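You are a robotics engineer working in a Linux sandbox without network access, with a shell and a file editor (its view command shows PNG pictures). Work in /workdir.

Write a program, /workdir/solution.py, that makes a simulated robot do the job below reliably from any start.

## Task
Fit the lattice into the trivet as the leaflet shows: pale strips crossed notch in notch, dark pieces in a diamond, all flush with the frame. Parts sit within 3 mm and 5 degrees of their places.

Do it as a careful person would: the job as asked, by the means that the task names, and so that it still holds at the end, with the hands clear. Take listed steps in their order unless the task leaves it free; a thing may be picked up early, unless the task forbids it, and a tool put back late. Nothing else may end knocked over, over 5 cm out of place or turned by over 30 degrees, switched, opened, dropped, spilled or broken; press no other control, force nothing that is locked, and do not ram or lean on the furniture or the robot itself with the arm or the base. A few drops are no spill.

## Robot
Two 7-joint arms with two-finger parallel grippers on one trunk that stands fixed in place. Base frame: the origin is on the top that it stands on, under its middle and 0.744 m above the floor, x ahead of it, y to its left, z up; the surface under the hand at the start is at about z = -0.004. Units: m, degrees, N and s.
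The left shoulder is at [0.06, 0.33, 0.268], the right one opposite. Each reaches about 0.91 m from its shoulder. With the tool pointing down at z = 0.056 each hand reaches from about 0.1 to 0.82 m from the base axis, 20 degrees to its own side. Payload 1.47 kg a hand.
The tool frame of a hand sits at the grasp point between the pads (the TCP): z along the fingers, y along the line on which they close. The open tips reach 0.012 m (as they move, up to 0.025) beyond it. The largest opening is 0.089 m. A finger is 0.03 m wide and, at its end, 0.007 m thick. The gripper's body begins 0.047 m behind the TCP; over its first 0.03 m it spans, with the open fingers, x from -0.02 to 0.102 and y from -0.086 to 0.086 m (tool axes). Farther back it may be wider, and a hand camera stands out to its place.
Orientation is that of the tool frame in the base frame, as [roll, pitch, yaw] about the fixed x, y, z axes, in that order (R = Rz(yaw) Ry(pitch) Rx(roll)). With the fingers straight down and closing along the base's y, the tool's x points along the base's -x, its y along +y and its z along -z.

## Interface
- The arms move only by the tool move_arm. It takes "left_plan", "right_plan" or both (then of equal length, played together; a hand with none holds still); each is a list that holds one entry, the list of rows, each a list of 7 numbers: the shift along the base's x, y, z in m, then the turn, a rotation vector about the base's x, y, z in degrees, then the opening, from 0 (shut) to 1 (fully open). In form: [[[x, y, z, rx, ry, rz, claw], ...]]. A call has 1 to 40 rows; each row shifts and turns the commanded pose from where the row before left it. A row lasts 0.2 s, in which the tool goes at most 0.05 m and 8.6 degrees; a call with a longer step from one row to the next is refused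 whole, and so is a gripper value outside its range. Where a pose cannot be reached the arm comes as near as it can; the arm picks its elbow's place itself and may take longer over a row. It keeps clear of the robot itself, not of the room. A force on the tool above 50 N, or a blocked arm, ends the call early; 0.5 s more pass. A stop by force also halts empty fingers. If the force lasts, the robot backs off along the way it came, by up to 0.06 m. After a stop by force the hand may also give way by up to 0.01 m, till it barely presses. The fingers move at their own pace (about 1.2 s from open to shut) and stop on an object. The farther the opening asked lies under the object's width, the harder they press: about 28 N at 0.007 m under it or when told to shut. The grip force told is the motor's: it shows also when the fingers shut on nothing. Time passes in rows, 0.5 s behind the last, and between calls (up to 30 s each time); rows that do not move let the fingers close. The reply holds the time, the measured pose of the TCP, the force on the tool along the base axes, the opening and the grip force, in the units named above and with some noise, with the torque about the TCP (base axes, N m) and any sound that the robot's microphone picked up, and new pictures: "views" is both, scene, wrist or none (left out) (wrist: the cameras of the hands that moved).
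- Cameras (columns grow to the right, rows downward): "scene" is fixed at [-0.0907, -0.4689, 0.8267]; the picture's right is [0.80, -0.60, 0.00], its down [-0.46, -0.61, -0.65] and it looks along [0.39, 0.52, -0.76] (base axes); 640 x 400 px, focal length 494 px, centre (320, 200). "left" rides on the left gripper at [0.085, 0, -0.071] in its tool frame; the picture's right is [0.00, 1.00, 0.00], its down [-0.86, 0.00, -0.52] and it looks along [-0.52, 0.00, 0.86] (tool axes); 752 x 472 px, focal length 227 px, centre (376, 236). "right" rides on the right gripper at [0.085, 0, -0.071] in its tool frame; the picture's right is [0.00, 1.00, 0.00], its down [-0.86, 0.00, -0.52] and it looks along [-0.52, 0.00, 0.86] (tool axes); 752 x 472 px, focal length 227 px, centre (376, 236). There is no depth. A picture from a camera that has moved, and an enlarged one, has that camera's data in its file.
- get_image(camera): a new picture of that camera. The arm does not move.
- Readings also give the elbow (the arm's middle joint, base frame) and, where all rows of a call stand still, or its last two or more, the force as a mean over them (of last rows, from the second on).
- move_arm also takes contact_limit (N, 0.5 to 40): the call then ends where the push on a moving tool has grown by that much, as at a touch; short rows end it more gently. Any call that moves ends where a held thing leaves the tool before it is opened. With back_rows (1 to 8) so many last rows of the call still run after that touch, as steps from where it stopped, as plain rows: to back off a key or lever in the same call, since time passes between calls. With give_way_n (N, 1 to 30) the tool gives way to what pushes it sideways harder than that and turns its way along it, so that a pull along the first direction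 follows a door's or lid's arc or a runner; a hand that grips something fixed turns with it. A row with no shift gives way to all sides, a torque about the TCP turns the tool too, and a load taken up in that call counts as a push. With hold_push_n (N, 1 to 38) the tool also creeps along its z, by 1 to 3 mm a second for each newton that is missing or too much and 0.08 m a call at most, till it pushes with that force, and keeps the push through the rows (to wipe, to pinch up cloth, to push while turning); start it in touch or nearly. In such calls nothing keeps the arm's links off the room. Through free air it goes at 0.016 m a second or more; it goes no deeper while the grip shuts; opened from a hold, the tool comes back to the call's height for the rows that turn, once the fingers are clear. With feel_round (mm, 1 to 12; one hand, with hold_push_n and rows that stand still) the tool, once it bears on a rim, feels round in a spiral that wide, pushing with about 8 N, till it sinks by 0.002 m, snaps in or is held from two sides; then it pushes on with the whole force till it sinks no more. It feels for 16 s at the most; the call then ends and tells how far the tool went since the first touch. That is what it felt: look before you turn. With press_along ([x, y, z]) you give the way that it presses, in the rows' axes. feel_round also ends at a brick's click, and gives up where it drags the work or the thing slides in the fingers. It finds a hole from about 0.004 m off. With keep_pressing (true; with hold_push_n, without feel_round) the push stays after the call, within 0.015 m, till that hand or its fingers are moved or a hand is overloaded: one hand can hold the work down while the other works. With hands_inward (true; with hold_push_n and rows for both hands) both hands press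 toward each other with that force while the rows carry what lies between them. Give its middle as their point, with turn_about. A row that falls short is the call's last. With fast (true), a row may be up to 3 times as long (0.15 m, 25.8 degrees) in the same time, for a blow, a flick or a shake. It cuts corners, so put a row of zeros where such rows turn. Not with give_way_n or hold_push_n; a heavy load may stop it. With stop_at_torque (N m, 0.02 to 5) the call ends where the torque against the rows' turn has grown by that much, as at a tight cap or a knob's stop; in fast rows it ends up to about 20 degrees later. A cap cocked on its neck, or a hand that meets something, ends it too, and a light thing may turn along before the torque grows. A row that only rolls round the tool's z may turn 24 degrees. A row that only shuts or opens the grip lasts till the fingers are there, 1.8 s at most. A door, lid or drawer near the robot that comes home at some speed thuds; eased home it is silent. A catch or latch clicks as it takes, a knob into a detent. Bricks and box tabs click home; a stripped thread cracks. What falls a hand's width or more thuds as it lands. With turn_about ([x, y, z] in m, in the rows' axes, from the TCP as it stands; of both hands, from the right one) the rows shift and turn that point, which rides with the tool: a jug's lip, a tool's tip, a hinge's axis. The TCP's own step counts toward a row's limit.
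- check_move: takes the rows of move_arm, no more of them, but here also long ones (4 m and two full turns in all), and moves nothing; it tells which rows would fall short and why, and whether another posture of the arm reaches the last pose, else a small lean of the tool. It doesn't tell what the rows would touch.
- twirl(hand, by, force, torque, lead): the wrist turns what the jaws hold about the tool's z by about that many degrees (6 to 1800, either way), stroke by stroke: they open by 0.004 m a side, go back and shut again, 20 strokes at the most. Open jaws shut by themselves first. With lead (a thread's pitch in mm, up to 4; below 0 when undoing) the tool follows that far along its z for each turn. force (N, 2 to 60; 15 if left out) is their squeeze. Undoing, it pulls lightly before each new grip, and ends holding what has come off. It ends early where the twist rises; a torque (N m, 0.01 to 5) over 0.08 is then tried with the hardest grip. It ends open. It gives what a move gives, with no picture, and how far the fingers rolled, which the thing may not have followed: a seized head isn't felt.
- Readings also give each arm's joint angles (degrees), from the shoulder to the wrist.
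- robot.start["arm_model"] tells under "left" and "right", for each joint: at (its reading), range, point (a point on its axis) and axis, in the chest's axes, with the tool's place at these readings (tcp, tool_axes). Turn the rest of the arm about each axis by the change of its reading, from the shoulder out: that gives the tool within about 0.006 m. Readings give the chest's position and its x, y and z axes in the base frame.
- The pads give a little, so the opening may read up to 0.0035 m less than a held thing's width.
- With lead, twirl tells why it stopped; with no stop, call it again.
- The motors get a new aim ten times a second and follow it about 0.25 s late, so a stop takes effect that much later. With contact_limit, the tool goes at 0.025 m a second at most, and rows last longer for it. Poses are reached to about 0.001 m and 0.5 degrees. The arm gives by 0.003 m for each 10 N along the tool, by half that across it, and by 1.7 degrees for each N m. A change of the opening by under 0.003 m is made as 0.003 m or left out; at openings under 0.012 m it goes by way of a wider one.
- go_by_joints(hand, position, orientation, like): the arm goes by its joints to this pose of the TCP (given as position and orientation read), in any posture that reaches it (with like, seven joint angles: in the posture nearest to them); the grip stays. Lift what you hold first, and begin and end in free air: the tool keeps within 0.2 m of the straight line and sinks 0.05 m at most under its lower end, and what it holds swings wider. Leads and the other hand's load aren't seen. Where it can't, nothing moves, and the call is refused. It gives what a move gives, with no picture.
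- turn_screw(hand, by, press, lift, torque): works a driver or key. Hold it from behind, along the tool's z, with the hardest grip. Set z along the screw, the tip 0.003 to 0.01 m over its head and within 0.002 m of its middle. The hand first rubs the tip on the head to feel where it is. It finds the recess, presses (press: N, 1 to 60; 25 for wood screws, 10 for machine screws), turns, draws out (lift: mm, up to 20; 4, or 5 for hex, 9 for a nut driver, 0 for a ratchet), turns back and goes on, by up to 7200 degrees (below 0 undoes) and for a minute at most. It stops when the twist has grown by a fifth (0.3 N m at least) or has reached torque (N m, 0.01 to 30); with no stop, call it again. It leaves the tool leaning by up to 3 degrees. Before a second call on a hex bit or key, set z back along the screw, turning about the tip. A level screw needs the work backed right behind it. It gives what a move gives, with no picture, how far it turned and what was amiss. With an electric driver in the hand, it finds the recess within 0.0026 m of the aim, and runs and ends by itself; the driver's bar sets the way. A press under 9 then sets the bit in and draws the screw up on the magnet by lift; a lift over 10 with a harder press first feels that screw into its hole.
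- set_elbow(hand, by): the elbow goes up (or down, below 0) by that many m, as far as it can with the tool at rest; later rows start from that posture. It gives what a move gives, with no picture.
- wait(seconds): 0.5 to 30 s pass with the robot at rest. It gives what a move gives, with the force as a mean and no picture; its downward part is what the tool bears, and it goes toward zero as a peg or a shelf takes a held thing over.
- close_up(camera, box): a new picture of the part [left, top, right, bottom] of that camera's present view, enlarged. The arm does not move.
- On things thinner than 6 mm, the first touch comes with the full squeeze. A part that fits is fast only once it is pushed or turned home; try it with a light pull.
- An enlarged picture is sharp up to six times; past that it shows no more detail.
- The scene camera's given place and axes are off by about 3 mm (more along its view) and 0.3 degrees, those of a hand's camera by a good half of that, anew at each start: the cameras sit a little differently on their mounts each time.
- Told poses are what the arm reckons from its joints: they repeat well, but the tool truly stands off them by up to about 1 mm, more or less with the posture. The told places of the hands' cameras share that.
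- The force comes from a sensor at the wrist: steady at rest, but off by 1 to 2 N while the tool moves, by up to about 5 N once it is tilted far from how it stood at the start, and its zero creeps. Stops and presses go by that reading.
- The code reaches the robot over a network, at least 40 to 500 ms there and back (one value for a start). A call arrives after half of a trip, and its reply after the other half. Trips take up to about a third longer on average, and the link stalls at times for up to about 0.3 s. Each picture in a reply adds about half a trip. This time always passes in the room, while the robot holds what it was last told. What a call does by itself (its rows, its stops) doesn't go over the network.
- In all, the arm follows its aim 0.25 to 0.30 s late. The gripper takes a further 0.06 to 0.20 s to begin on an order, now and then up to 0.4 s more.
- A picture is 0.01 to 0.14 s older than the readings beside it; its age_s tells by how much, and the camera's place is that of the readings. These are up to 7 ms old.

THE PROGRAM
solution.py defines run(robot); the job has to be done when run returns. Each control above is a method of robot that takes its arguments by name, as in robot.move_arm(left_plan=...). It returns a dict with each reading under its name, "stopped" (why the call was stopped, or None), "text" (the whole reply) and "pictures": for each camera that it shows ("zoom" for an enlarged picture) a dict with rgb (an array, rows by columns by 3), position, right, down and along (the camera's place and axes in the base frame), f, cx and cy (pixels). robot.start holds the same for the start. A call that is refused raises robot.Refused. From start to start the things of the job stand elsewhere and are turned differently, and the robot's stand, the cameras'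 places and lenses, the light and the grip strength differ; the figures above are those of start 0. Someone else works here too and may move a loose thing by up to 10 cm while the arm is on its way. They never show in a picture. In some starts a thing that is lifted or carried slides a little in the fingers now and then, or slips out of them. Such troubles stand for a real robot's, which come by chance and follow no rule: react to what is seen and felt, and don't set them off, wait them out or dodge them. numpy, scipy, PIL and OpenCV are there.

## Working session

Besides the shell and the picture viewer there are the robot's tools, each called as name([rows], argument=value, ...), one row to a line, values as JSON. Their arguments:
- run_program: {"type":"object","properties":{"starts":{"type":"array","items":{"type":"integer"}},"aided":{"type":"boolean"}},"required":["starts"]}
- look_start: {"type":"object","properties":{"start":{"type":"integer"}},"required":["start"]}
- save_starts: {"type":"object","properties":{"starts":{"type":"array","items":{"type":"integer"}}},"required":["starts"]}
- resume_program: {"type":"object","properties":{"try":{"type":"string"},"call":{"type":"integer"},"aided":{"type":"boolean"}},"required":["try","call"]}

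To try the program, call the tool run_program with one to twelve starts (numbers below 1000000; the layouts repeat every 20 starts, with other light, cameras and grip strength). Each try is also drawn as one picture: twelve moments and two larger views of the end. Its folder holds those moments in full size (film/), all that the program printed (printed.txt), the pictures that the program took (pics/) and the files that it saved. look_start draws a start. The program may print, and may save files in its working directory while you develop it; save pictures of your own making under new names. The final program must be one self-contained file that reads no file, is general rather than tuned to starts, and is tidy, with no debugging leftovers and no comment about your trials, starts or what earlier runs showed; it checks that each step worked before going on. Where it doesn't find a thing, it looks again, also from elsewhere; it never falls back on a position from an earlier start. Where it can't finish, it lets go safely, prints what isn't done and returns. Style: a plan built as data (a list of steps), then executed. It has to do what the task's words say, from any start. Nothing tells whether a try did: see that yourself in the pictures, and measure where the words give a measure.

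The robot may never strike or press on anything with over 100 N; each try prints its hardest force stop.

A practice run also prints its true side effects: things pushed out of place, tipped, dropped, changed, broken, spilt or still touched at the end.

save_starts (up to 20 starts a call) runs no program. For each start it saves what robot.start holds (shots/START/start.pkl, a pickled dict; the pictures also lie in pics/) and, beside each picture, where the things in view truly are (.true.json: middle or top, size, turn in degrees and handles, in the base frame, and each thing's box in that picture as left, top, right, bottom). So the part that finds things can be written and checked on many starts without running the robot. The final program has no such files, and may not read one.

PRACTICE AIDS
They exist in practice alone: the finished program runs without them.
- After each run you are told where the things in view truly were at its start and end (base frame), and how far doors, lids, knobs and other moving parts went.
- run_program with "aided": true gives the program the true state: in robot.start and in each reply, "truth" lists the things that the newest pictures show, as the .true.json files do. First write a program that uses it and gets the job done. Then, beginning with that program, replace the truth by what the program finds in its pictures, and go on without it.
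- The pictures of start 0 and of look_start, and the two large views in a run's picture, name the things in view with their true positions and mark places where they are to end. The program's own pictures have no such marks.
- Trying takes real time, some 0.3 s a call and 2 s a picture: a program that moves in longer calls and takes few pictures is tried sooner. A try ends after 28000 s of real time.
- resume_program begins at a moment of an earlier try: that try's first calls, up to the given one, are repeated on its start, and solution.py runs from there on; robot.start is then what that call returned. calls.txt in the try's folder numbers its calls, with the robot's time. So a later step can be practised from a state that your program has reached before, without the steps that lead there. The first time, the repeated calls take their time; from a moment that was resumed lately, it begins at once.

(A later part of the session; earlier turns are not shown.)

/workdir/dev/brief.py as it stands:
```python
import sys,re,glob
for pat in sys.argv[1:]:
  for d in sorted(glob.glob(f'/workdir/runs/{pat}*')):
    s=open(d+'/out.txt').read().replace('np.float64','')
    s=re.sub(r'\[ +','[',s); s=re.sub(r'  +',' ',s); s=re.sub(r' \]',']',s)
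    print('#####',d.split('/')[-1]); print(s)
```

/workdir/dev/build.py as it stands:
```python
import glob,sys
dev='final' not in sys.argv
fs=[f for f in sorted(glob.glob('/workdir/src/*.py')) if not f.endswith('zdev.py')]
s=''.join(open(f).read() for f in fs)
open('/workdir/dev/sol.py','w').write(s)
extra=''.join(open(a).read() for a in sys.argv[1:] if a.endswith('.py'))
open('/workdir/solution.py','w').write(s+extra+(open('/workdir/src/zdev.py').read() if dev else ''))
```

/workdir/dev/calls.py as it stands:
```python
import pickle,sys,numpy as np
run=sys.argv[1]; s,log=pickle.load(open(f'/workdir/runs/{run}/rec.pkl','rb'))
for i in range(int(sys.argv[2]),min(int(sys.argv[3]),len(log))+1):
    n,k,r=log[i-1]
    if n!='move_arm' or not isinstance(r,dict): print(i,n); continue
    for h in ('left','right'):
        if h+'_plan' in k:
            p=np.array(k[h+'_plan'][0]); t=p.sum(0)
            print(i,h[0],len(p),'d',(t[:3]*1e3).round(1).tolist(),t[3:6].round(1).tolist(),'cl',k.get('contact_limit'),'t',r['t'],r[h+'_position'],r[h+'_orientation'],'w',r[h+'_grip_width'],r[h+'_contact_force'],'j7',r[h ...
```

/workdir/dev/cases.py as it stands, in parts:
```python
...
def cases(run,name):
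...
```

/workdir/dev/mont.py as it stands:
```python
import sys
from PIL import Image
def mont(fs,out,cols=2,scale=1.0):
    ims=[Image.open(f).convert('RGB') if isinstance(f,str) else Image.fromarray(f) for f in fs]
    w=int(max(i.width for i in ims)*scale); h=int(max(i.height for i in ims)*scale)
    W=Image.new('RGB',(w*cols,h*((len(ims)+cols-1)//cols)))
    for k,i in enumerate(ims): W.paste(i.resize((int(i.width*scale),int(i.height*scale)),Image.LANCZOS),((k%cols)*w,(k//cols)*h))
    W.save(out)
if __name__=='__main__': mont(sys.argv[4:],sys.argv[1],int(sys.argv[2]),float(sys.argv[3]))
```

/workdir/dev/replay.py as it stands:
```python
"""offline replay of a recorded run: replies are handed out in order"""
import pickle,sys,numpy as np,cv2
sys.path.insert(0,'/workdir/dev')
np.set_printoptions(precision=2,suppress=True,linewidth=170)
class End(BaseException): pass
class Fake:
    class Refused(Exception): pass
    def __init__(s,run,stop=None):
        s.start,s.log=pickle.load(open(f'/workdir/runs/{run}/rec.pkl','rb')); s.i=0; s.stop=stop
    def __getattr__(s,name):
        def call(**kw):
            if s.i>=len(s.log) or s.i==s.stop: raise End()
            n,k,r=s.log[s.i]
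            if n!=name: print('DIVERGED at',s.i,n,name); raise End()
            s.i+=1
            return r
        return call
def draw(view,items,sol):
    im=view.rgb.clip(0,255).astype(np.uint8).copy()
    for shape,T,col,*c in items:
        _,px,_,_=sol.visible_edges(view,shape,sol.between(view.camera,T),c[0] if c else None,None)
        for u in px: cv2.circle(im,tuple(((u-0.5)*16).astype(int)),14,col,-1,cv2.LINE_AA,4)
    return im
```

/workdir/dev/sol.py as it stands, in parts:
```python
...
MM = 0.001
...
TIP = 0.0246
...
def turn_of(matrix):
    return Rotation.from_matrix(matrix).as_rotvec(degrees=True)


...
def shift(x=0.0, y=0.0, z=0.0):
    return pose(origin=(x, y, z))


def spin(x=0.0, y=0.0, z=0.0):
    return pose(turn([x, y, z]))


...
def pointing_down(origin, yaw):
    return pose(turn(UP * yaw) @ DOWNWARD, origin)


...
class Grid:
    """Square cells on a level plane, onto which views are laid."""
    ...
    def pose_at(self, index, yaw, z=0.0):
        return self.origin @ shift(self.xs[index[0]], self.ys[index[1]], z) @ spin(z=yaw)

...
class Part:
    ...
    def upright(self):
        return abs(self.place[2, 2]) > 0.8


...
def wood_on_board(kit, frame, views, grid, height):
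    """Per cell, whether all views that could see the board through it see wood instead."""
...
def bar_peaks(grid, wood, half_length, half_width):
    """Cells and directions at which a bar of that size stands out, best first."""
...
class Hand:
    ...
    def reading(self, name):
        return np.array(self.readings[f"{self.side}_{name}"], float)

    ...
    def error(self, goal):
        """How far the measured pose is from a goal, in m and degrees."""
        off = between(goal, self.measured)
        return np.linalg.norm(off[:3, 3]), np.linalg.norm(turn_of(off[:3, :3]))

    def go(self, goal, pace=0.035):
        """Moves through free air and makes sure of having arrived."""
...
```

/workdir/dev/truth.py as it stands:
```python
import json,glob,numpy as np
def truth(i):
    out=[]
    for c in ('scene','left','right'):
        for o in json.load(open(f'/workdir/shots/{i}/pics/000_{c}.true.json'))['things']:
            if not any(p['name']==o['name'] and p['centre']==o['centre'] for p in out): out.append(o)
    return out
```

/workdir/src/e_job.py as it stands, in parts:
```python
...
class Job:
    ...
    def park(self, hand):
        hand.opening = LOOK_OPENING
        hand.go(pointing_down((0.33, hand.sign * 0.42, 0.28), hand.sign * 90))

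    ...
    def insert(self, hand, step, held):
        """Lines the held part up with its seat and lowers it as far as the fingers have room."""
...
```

View /tmp/m.png

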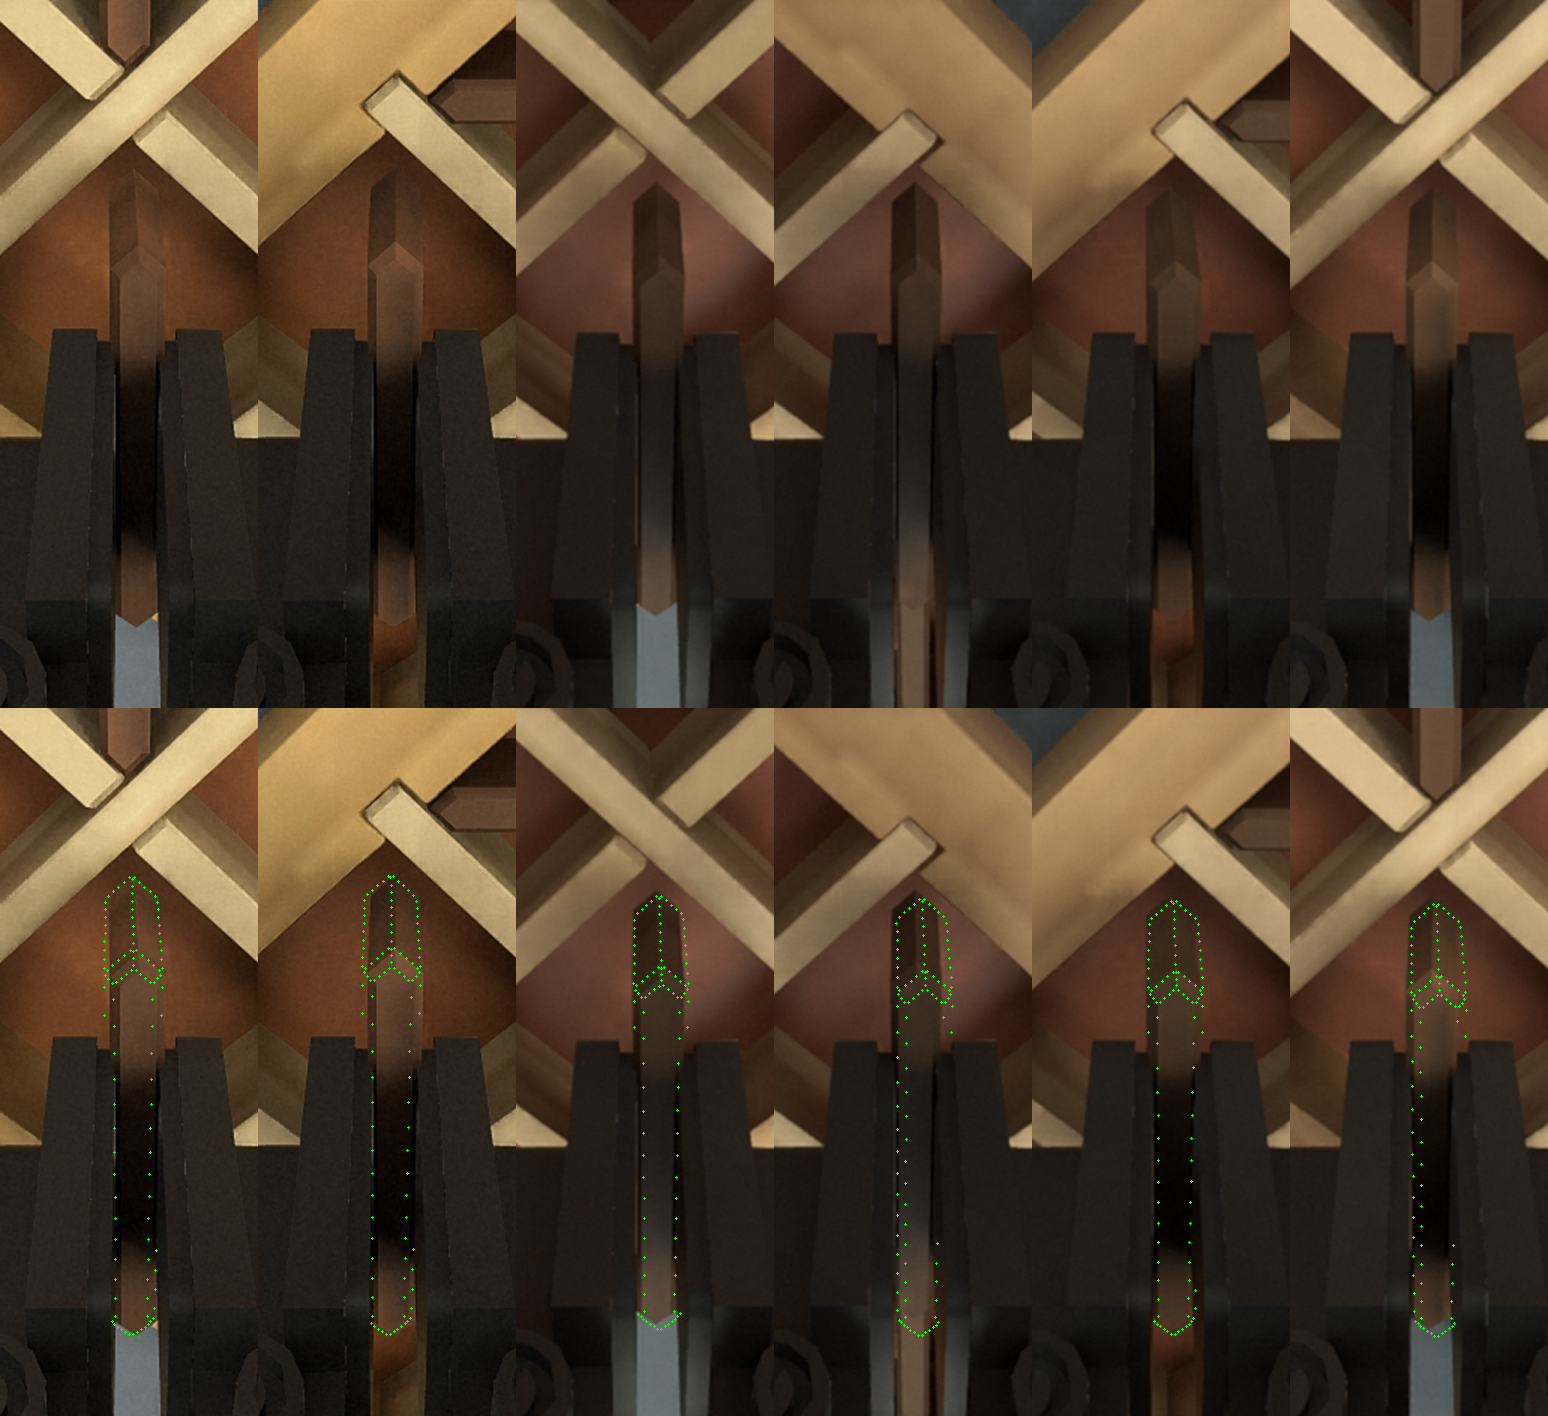

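```bash
cd /workdir
python3 - <<'E'
import pickle
s,log=pickle.load(open('runs/011_start1/rec.pkl','rb'))
for i in (310,312,313,314):
    r=log[i][2]; print(r['right_joint angles'],r['right_elbow'],r['right_position'],[l for l in r['text'].split('\n') if not l.startswith(('left','right_','chest','t:'))])
print([(j['range']) for j in s['arm_model']['right']['joints']] if 'joints' in s['arm_model']['right'] else s['arm_model']['right'])
E
grep -rn "check_move" runs/*/calls.txt | head -3; grep -rhn -A3 "check" runs/00*/printed.txt | head -20
```

```text
[9.7, -72.9, -24.8, 180.2, -24.8, 72.5, -61.1] [-0.1989, -0.3961, 0.4] [0.2254, -0.3563, 0.1182] ["right joints allow a turn about the tool's z of: [220.0, -70.0]"]
[34.7, -100.5, -73.8, 181.1, -73.3, 100.0, -35.0] [-0.1501, -0.5371, 0.2291] [0.2252, -0.3565, 0.0649] ["right joints allow a turn about the tool's z of: [210.0, -70.0]"]
[36.6, -115.7, -85.8, 181.2, -85.1, 115.7, -32.7] [-0.1219, -0.5311, 0.1449] [0.2256, -0.3564, 0.0513] ['right hand out of reach, approached as far as the arm can: row 5 (row 5: joint 2, 4 at its end (1 is at the shoulder); short by 0.004 m and 0.0 degrees)', "right joints allow a turn about the tool's z of: [210.0, -70.0]"]
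[36.8, -115.7, -85.5, 181.2, -84.9, 115.8, -32.6] [-0.1219, -0.5311, 0.1449] [0.2256, -0.3564, 0.0517] ["right joints allow a turn about the tool's z of: [210.0, -70.0]"]
{'at': [64.22, -31.74, -37.24, 126.54, -18.97, 80.22, -145.45], 'range': [[-175.0, 175.0], [-116.0, 118.0], [-175.0, 175.0], [-3.0, 181.0], [-175.0, 175.0], [-95.0, 178.0], [-175.0, 175.0]], 'point': [[0.06, -0.33, 0.0], [0.06, -0.33, 0.0], [-0.007, -0.4688, 0.2492], [0.037, -0.4506, 0.2712], [0.3391, -0.2722, 0.2853], [0.3391, -0.2722, 0.2853], [0.4018, -0.2291, 0.1883]], 'axis': [[0.0, 0.0, 1.0], [-0.9005, 0.4348, 0.0], [-0.2288, -0.4737, 0.8504], [-0.4931, 0.8096, 0.3184], [0.8106, 0.5605, -0.1699], [-0.569, 0.8223, -0.0021], [0.0012, -0.0017, -1.0]], 'slides': [False, False, False, False, False, False, False], 'tcp': [0.4019, -0.2293, 0.0385], 'tool_axes': [[-1.0, -0.0023, -0.0012], [-0.0023, 1.0, -0.0017], [0.0012, -0.0017, -1.0]]}
```

```bash
cd /workdir && cat > /tmp/v.py <<'E'
import sys; sys.path.insert(0,'/workdir/dev')
from cases import *; from sol import *
c,(kit,fr,V,mid,half)=next(cases('011_start2','parts_on_board'))
grid=Grid(shift(*mid),half,1.5*MM)
w=wood_on_board(kit,fr,V,grid,1.6*kit.half_height)
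im=np.dstack([np.nan_to_num(w,nan=0.3)*255]*3).astype(np.uint8)[::-1,::-1]
mont([V[0].raw,V[1].raw,V[2].raw,cv2.resize(im,None,fx=1.9,fy=1.9)],'/tmp/m.png',2,0.8)
print([(grid.pose_at(i,y)[:2,3].round(3),round(y)) for i,y in bar_peaks(grid,w,kit.half_length['strip'],kit.half_thick)])
E
python3 /tmp/v.py
```

```text
[(array([-0.  ,  0.32]), 0), (array([0.  , 0.32]), 0), (array([0.  , 0.32]), 0), (array([-0.  ,  0.29]), 0), (array([0.  , 0.29]), 0), (array([0.  , 0.29]), 0), (array([-0.  ,  0.26]), 0), (array([0.  , 0.26]), 0), (array([0.  , 0.26]), 0), (array([0.04, 0.16]), 0), (array([-0.  ,  0.23]), 0), (array([0.  , 0.23]), 0), (array([0.  , 0.23]), 0), (array([-0.07,  0.13]), 2), (array([-0.06,  0.13]), 2), (array([0.1 , 0.16]), 179), (array([-0.06,  0.32]), 179), (array([-0.06,  0.29]), 179), (array([-0.13,  0.12]), 2), (array([0.14, 0.16]), 177)]
```

View /tmp/m.png

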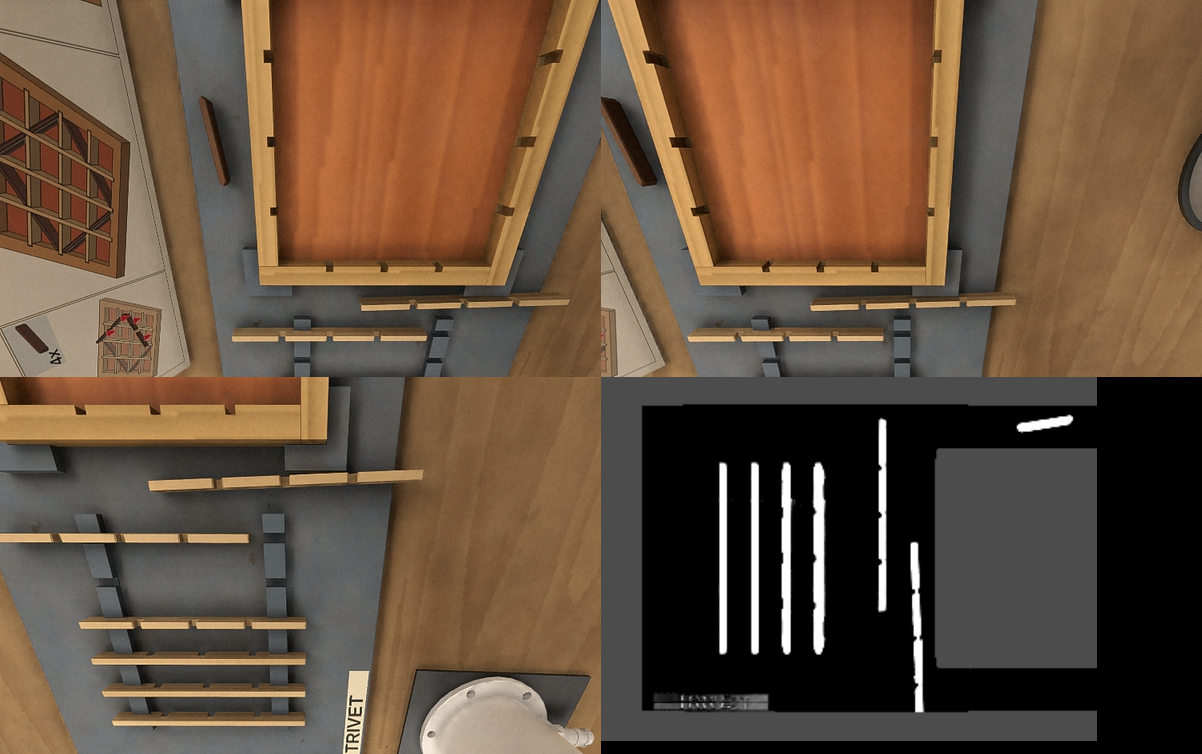

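```bash
cd /workdir && python3 - <<'E'
import sys; sys.path.insert(0,'dev'); from truth import truth; import numpy as np
for i in range(20):
    T=truth(i); out=[]
    for o in T:
        if o['name'] in('pointed piece','notched strip'):
            x,y,z=o['centre']; r=np.hypot(x-0.06,abs(y)-0.33)
            if r<0.235: out.append((o['name'][0],round(r,3),(x,y),round((o['yaw']-np.degrees(np.arctan2(y-np.sign(y)*0.33,x-0.06))+90)%180-90)))
    if out: print(i,out)
E
cat > /tmp/x.py <<'E'

def run(robot):
    job = Job(robot)
    job.park(job.left)
    h = job.right
    job.park(h)
    def check(goal):
        way = goal[:3, 3] - h.aim[:3, 3]
        r = robot.check_move(right_plan=[[[*map(float, way), *map(float, turn_of(goal[:3, :3] @ h.aim[:3, :3].T)), 0.2]]])
        print({k: v for k, v in r.items() if k != 'pictures'})
    check(pointing_down((0.3, -0.35, 0.045), -90))
    check(pointing_down((0.225, -0.356, 0.045), -109))
    check(pointing_down((0.225, -0.356, 0.045), -19))
    for r, lean in ((0.21, 0), (0.19, 0), (0.19, 6), (0.167, 12), (0.15, 16)):
        goal = shift(0.06 + r, -0.35, 0.05) @ spin(y=lean) @ pointing_down((0, 0, 0), -109)
        try:
            h.go(shift(z=0.07) @ goal)
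            h.go(shift(z=0.02) @ goal)
        except Failed as e:
            print(e)
        print(r, lean, h.reading('joint angles'), h.reading('elbow'), h.error(shift(z=0.02) @ goal))
        check(goal)
        job.park(h)
    # handover geometry, empty hands
    L, R = job.left, job.right
    L.opening, R.opening = 0.014, 0.019
    for gap in (0.12, 0.06, 0.045, 0.032):
        P = np.array([0.36, 0.0, 0.16])
        a = shift(*P) @ spin(x=45) @ pointing_down((-gap, 0, TIP - 0.002), 0)
        b = shift(*P) @ spin(x=-45) @ pointing_down((0, 0, TIP + 0.002), 180)
        for hand, goal in ((L, b), (R, a)):
            try:
                hand.go(goal)
            except Failed as e:
                print(e)
            print(gap, hand.side, hand.error(goal), hand.reading('joint angles'), [l for l in hand.readings['text'].split('\n') if not l.startswith(('left', 'right_', 'chest', 't:', 'right j'))])
    robot.close_up(camera='scene', box=[160, 0, 560, 250])
    robot.get_image(camera='left'); robot.get_image(camera='right')
    R.go(shift(-0.06, -0.05, 0.05) @ R.aim)
    job.park(R); job.park(L)
E
python3 dev/build.py /tmp/x.py
```

```text
1 [('p', np.float64(0.167), (0.225, -0.356), 80)]
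10 [('n', np.float64(0.23), (0.288, 0.299), 15), ('n', np.float64(0.225), (0.285, 0.33), 7), ('n', np.float64(0.223), (0.281, 0.362), -1)]
17 [('p', np.float64(0.233), (0.293, -0.323), 33)]
```

run_program(starts=[3], aided=true)

```text
start 3: the program ran to its end; ended at 67 s after 39 calls; force stops 0; side effects: none; picture: runs/012_start3/film.png
truly, at the start (base frame, m): notched strip middle [0.356, 0.197, 0.022], turned 6.0 degrees; notched strip middle [0.345, 0.296, 0.022], turned 6.0 degrees; notched strip middle [0.353, 0.23, 0.022], turned 6.0 degrees; notched strip middle [0.342, 0.328, 0.022], turned 6.0 degrees; notched strip middle [0.349, 0.263, 0.022], turned 6.0 degrees; notched strip middle [0.338, 0.361, 0.022], turned 6.0 degrees; pointed piece middle [0.517, -0.154, 0.02], turned 108.0 degrees; pointed piece middle [0.316, -0.144, 0.02], turned 126.0 degrees; pointed piece middle [0.471, -0.338, 0.02], turned 166.0 degrees; pointed piece middle [0.392, -0.293, 0.02], turned 111.0 degrees; pointed piece middle [0.385, -0.118, 0.02], turned -38.0 degrees; pointed piece middle [0.473, -0.146, 0.02], turned 92.0 degrees; pointed piece middle [0.428, -0.199, 0.02], turned -76.0 degrees; pointed piece middle [0.488, -0.232, 0.02], turned -100.0 degrees; lattice frame middle [0.375, 0.029, 0.022], turned -84.0 degrees; blue jig board middle [0.375, 0.029, 0.01], turned -84.0 degrees
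truly, at the end (base frame, m): notched strip middle [0.356, 0.197, 0.022], turned 6.0 degrees; notched strip middle [0.345, 0.296, 0.022], turned 6.0 degrees; notched strip middle [0.353, 0.23, 0.022], turned 6.0 degrees; notched strip middle [0.342, 0.328, 0.022], turned 6.0 degrees; notched strip middle [0.349, 0.263, 0.022], turned 6.0 degrees; notched strip middle [0.338, 0.361, 0.022], turned 6.0 degrees; pointed piece middle [0.517, -0.154, 0.02], turned 108.0 degrees; pointed piece middle [0.316, -0.144, 0.02], turned 126.0 degrees; pointed piece middle [0.471, -0.338, 0.02], turned 166.0 degrees; pointed piece middle [0.392, -0.293, 0.02], turned 111.0 degrees; pointed piece middle [0.385, -0.118, 0.02], turned -38.0 degrees; pointed piece middle [0.473, -0.146, 0.02], turned 92.0 degrees; pointed piece middle [0.428, -0.199, 0.02], turned -76.0 degrees; pointed piece middle [0.488, -0.232, 0.02], turned -100.0 degrees
```

```bash
cd /workdir && python3 dev/brief.py 012_start3 | sed 's/np.float64//g' | cut -c1-520; P=runs/012_start3/pics; python3 dev/mont.py /tmp/m.png 2 1.0 $(ls $P/*.png | grep -v 000_)
```

```text
##### 012_start3
[3] {'stopped': None, 'text': 'every row is in reach', 'every row is in reach': '', 'truth': [{'name': 'notched strip', 'centre': [0.356, 0.197, 0.022], 'size': [0.197, 0.006, 0.019], 'yaw': 6.0, 'tilt': 0, 'foot_top_z': [0.012, 0.031]}, {'name': 'notched strip', 'centre': [0.345, 0.296, 0.022], 'size': [0.197, 0.006, 0.019], 'yaw': 6.0, 'tilt': 180, 'foot_top_z': [0.012, 0.031]}, {'name': 'notched strip', 'centre': [0.353, 0.23, 0.022], 'size': [0.197, 0.006, 0.019], 'yaw': 6.0, 'tilt': 0, 'foot_top_z': [0.012, 0.
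[4] {'stopped': None, 'text': 'right hand would fall short: row 1 (row 1: joint 4 at its end (1 is at the shoulder); short by 0.007 m and 0.0 degrees; another posture of the arm reaches the last pose)', 'right hand would fall short': 'row 1 (row 1: joint 4 at its end (1 is at the shoulder); short by 0.007 m and 0.0 degrees; another posture of the arm reaches the last pose)', 'truth': [{'name': 'notched strip', 'centre': [0.356, 0.197, 0.022], 'size': [0.197, 0.006, 0.019], 'yaw': 6.0, 'tilt': 0, 'foot_top_z': [0.01
[5] {'stopped': None, 'text': "right hand would fall short: row 1 (row 1: the arm would meet the robot's body; short by 0.026 m and 7.0 degrees; no clear posture reaches the last pose from here; it does with the tool turned by [-7.0, 13.0, 0.0] degrees about the base axes)", 'right hand would fall short': "row 1 (row 1: the arm would meet the robot's body; short by 0.026 m and 7.0 degrees; no clear posture reaches the last pose from here; it does with the tool turned by [-7.0, 13.0, 0.0] degrees about the base axes
[7] 0.21 0 [12.5 -42. -27. 178.2 -25.8 43.6 -59.8] [-0.092 -0.3878 0.5168] ((0.000469041575982299), (0.2448776644952715))
[8] {'stopped': None, 'text': 'every row is in reach', 'every row is in reach': '', 'truth': [{'name': 'notched strip', 'centre': [0.356, 0.197, 0.022], 'size': [0.197, 0.006, 0.019], 'yaw': 6.0, 'tilt': 0, 'foot_top_z': [0.012, 0.031]}, {'name': 'notched strip', 'centre': [0.345, 0.296, 0.022], 'size': [0.197, 0.006, 0.019], 'yaw': 6.0, 'tilt': 180, 'foot_top_z': [0.012, 0.031]}, {'name': 'notched strip', 'centre': [0.353, 0.23, 0.022], 'size': [0.197, 0.006, 0.019], 'yaw': 6.0, 'tilt': 0, 'foot_top_z': [0.012, 0.
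[11] 0.19 0 [16.1 -52.2 -35.9 180.9 -36.2 51.5 -54.4] [-0.129 -0.4159 0.4809] ((0.0007141428428542316), (0.14142134726242409))
[12] {'stopped': None, 'text': 'every row is in reach', 'every row is in reach': '', 'truth': [{'name': 'notched strip', 'centre': [0.356, 0.197, 0.022], 'size': [0.197, 0.006, 0.019], 'yaw': 6.0, 'tilt': 0, 'foot_top_z': [0.012, 0.031]}, {'name': 'notched strip', 'centre': [0.345, 0.296, 0.022], 'size': [0.197, 0.006, 0.019], 'yaw': 6.0, 'tilt': 180, 'foot_top_z': [0.012, 0.031]}, {'name': 'notched strip', 'centre': [0.353, 0.23, 0.022], 'size': [0.197, 0.006, 0.019], 'yaw': 6.0, 'tilt': 0, 'foot_top_z': [0.012, 0
[15] 0.19 6 [20.5 -43.4 -35.1 176. -30.8 52.6 -55.3] [-0.0888 -0.4181 0.5099] ((0.0006557438524302333), (0.3568135673572408))
[16] {'stopped': None, 'text': 'every row is in reach', 'every row is in reach': '', 'truth': [{'name': 'notched strip', 'centre': [0.356, 0.197, 0.022], 'size': [0.197, 0.006, 0.019], 'yaw': 6.0, 'tilt': 0, 'foot_top_z': [0.012, 0.031]}, {'name': 'notched strip', 'centre': [0.345, 0.296, 0.022], 'size': [0.197, 0.006, 0.019], 'yaw': 6.0, 'tilt': 180, 'foot_top_z': [0.012, 0.031]}, {'name': 'notched strip', 'centre': [0.353, 0.23, 0.022], 'size': [0.197, 0.006, 0.019], 'yaw': 6.0, 'tilt': 0, 'foot_top_z': [0.012, 0
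[19] 0.167 12 [19.8 -42.8 -33. 175.5 -26.8 58.4 -56.9] [-0.087 -0.413 0.513] ((0.0005099019513593161), (0.2747714521162514))
[20] {'stopped': None, 'text': 'every row is in reach', 'every row is in reach': '', 'truth': [{'name': 'notched strip', 'centre': [0.356, 0.197, 0.022], 'size': [0.197, 0.006, 0.019], 'yaw': 6.0, 'tilt': 0, 'foot_top_z': [0.012, 0.031]}, {'name': 'notched strip', 'centre': [0.345, 0.296, 0.022], 'size': [0.197, 0.006, 0.019], 'yaw': 6.0, 'tilt': 180, 'foot_top_z': [0.012, 0.031]}, {'name': 'notched strip', 'centre': [0.353, 0.23, 0.022], 'size': [0.197, 0.006, 0.019], 'yaw': 6.0, 'tilt': 0, 'foot_top_z': [0.012, 0
[23] 0.15 16 [19.7 -42.5 -32.5 175.1 -24.9 62.4 -58.1] [-0.086 -0.4121 0.514] ((0.0005099019513592928), (0.3756689174166515))
[24] {'stopped': None, 'text': 'every row is in reach', 'every row is in reach': '', 'truth': [{'name': 'notched strip', 'centre': [0.356, 0.197, 0.022], 'size': [0.197, 0.006, 0.019], 'yaw': 6.0, 'tilt': 0, 'foot_top_z': [0.012, 0.031]}, {'name': 'notched strip', 'centre': [0.345, 0.296, 0.022], 'size': [0.197, 0.006, 0.019], 'yaw': 6.0, 'tilt': 180, 'foot_top_z': [0.012, 0.031]}, {'name': 'notched strip', 'centre': [0.353, 0.23, 0.022], 'size': [0.197, 0.006, 0.019], 'yaw': 6.0, 'tilt': 0, 'foot_top_z': [0.012, 0
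[26] 0.12 left ((0.0008910054846707492), (0.09999999999999505)) [55.3 -14.3 -20.1 149.6 66.2 34. -19.4] []
[27] 0.12 right ((0.0010000692160854238), (0.3743054840229931)) [91.2 -46.1 -53.7 174.3 -10.9 5.6 -131.9] []
[28] 0.06 left ((0.0009166649452708979), (0.1414213472624219)) [55.2 -14.4 -20. 149.6 66.1 34.1 -19.4] []
[29] 0.06 right ((0.00015693642284206547), (0.09999999999999305)) [98.5 -43.9 -66. 165.3 -11. 9. -139.1] []
[30] 0.045 left ((0.0007442383850040163), (0.1414213472624219)) [55.2 -14.4 -20. 149.6 66.1 34.1 -19.4] []
[31] 0.045 right ((0.00029750023504403737), (0.14142134726243208)) [100.6 -43.6 -68.8 162.9 -10.9 9.9 -140.6] []
[32] 0.032 left ((0.0005197725049723461), (0.2236067750451233)) [55.3 -14.4 -19.9 149.6 66.2 33.9 -19.3] []
[33] 0.032 right ((0.0003086135052625719), (0.1414213472624269)) [102.5 -43.4 -71.3 160.8 -10.8 10.7 -141.8] []
```

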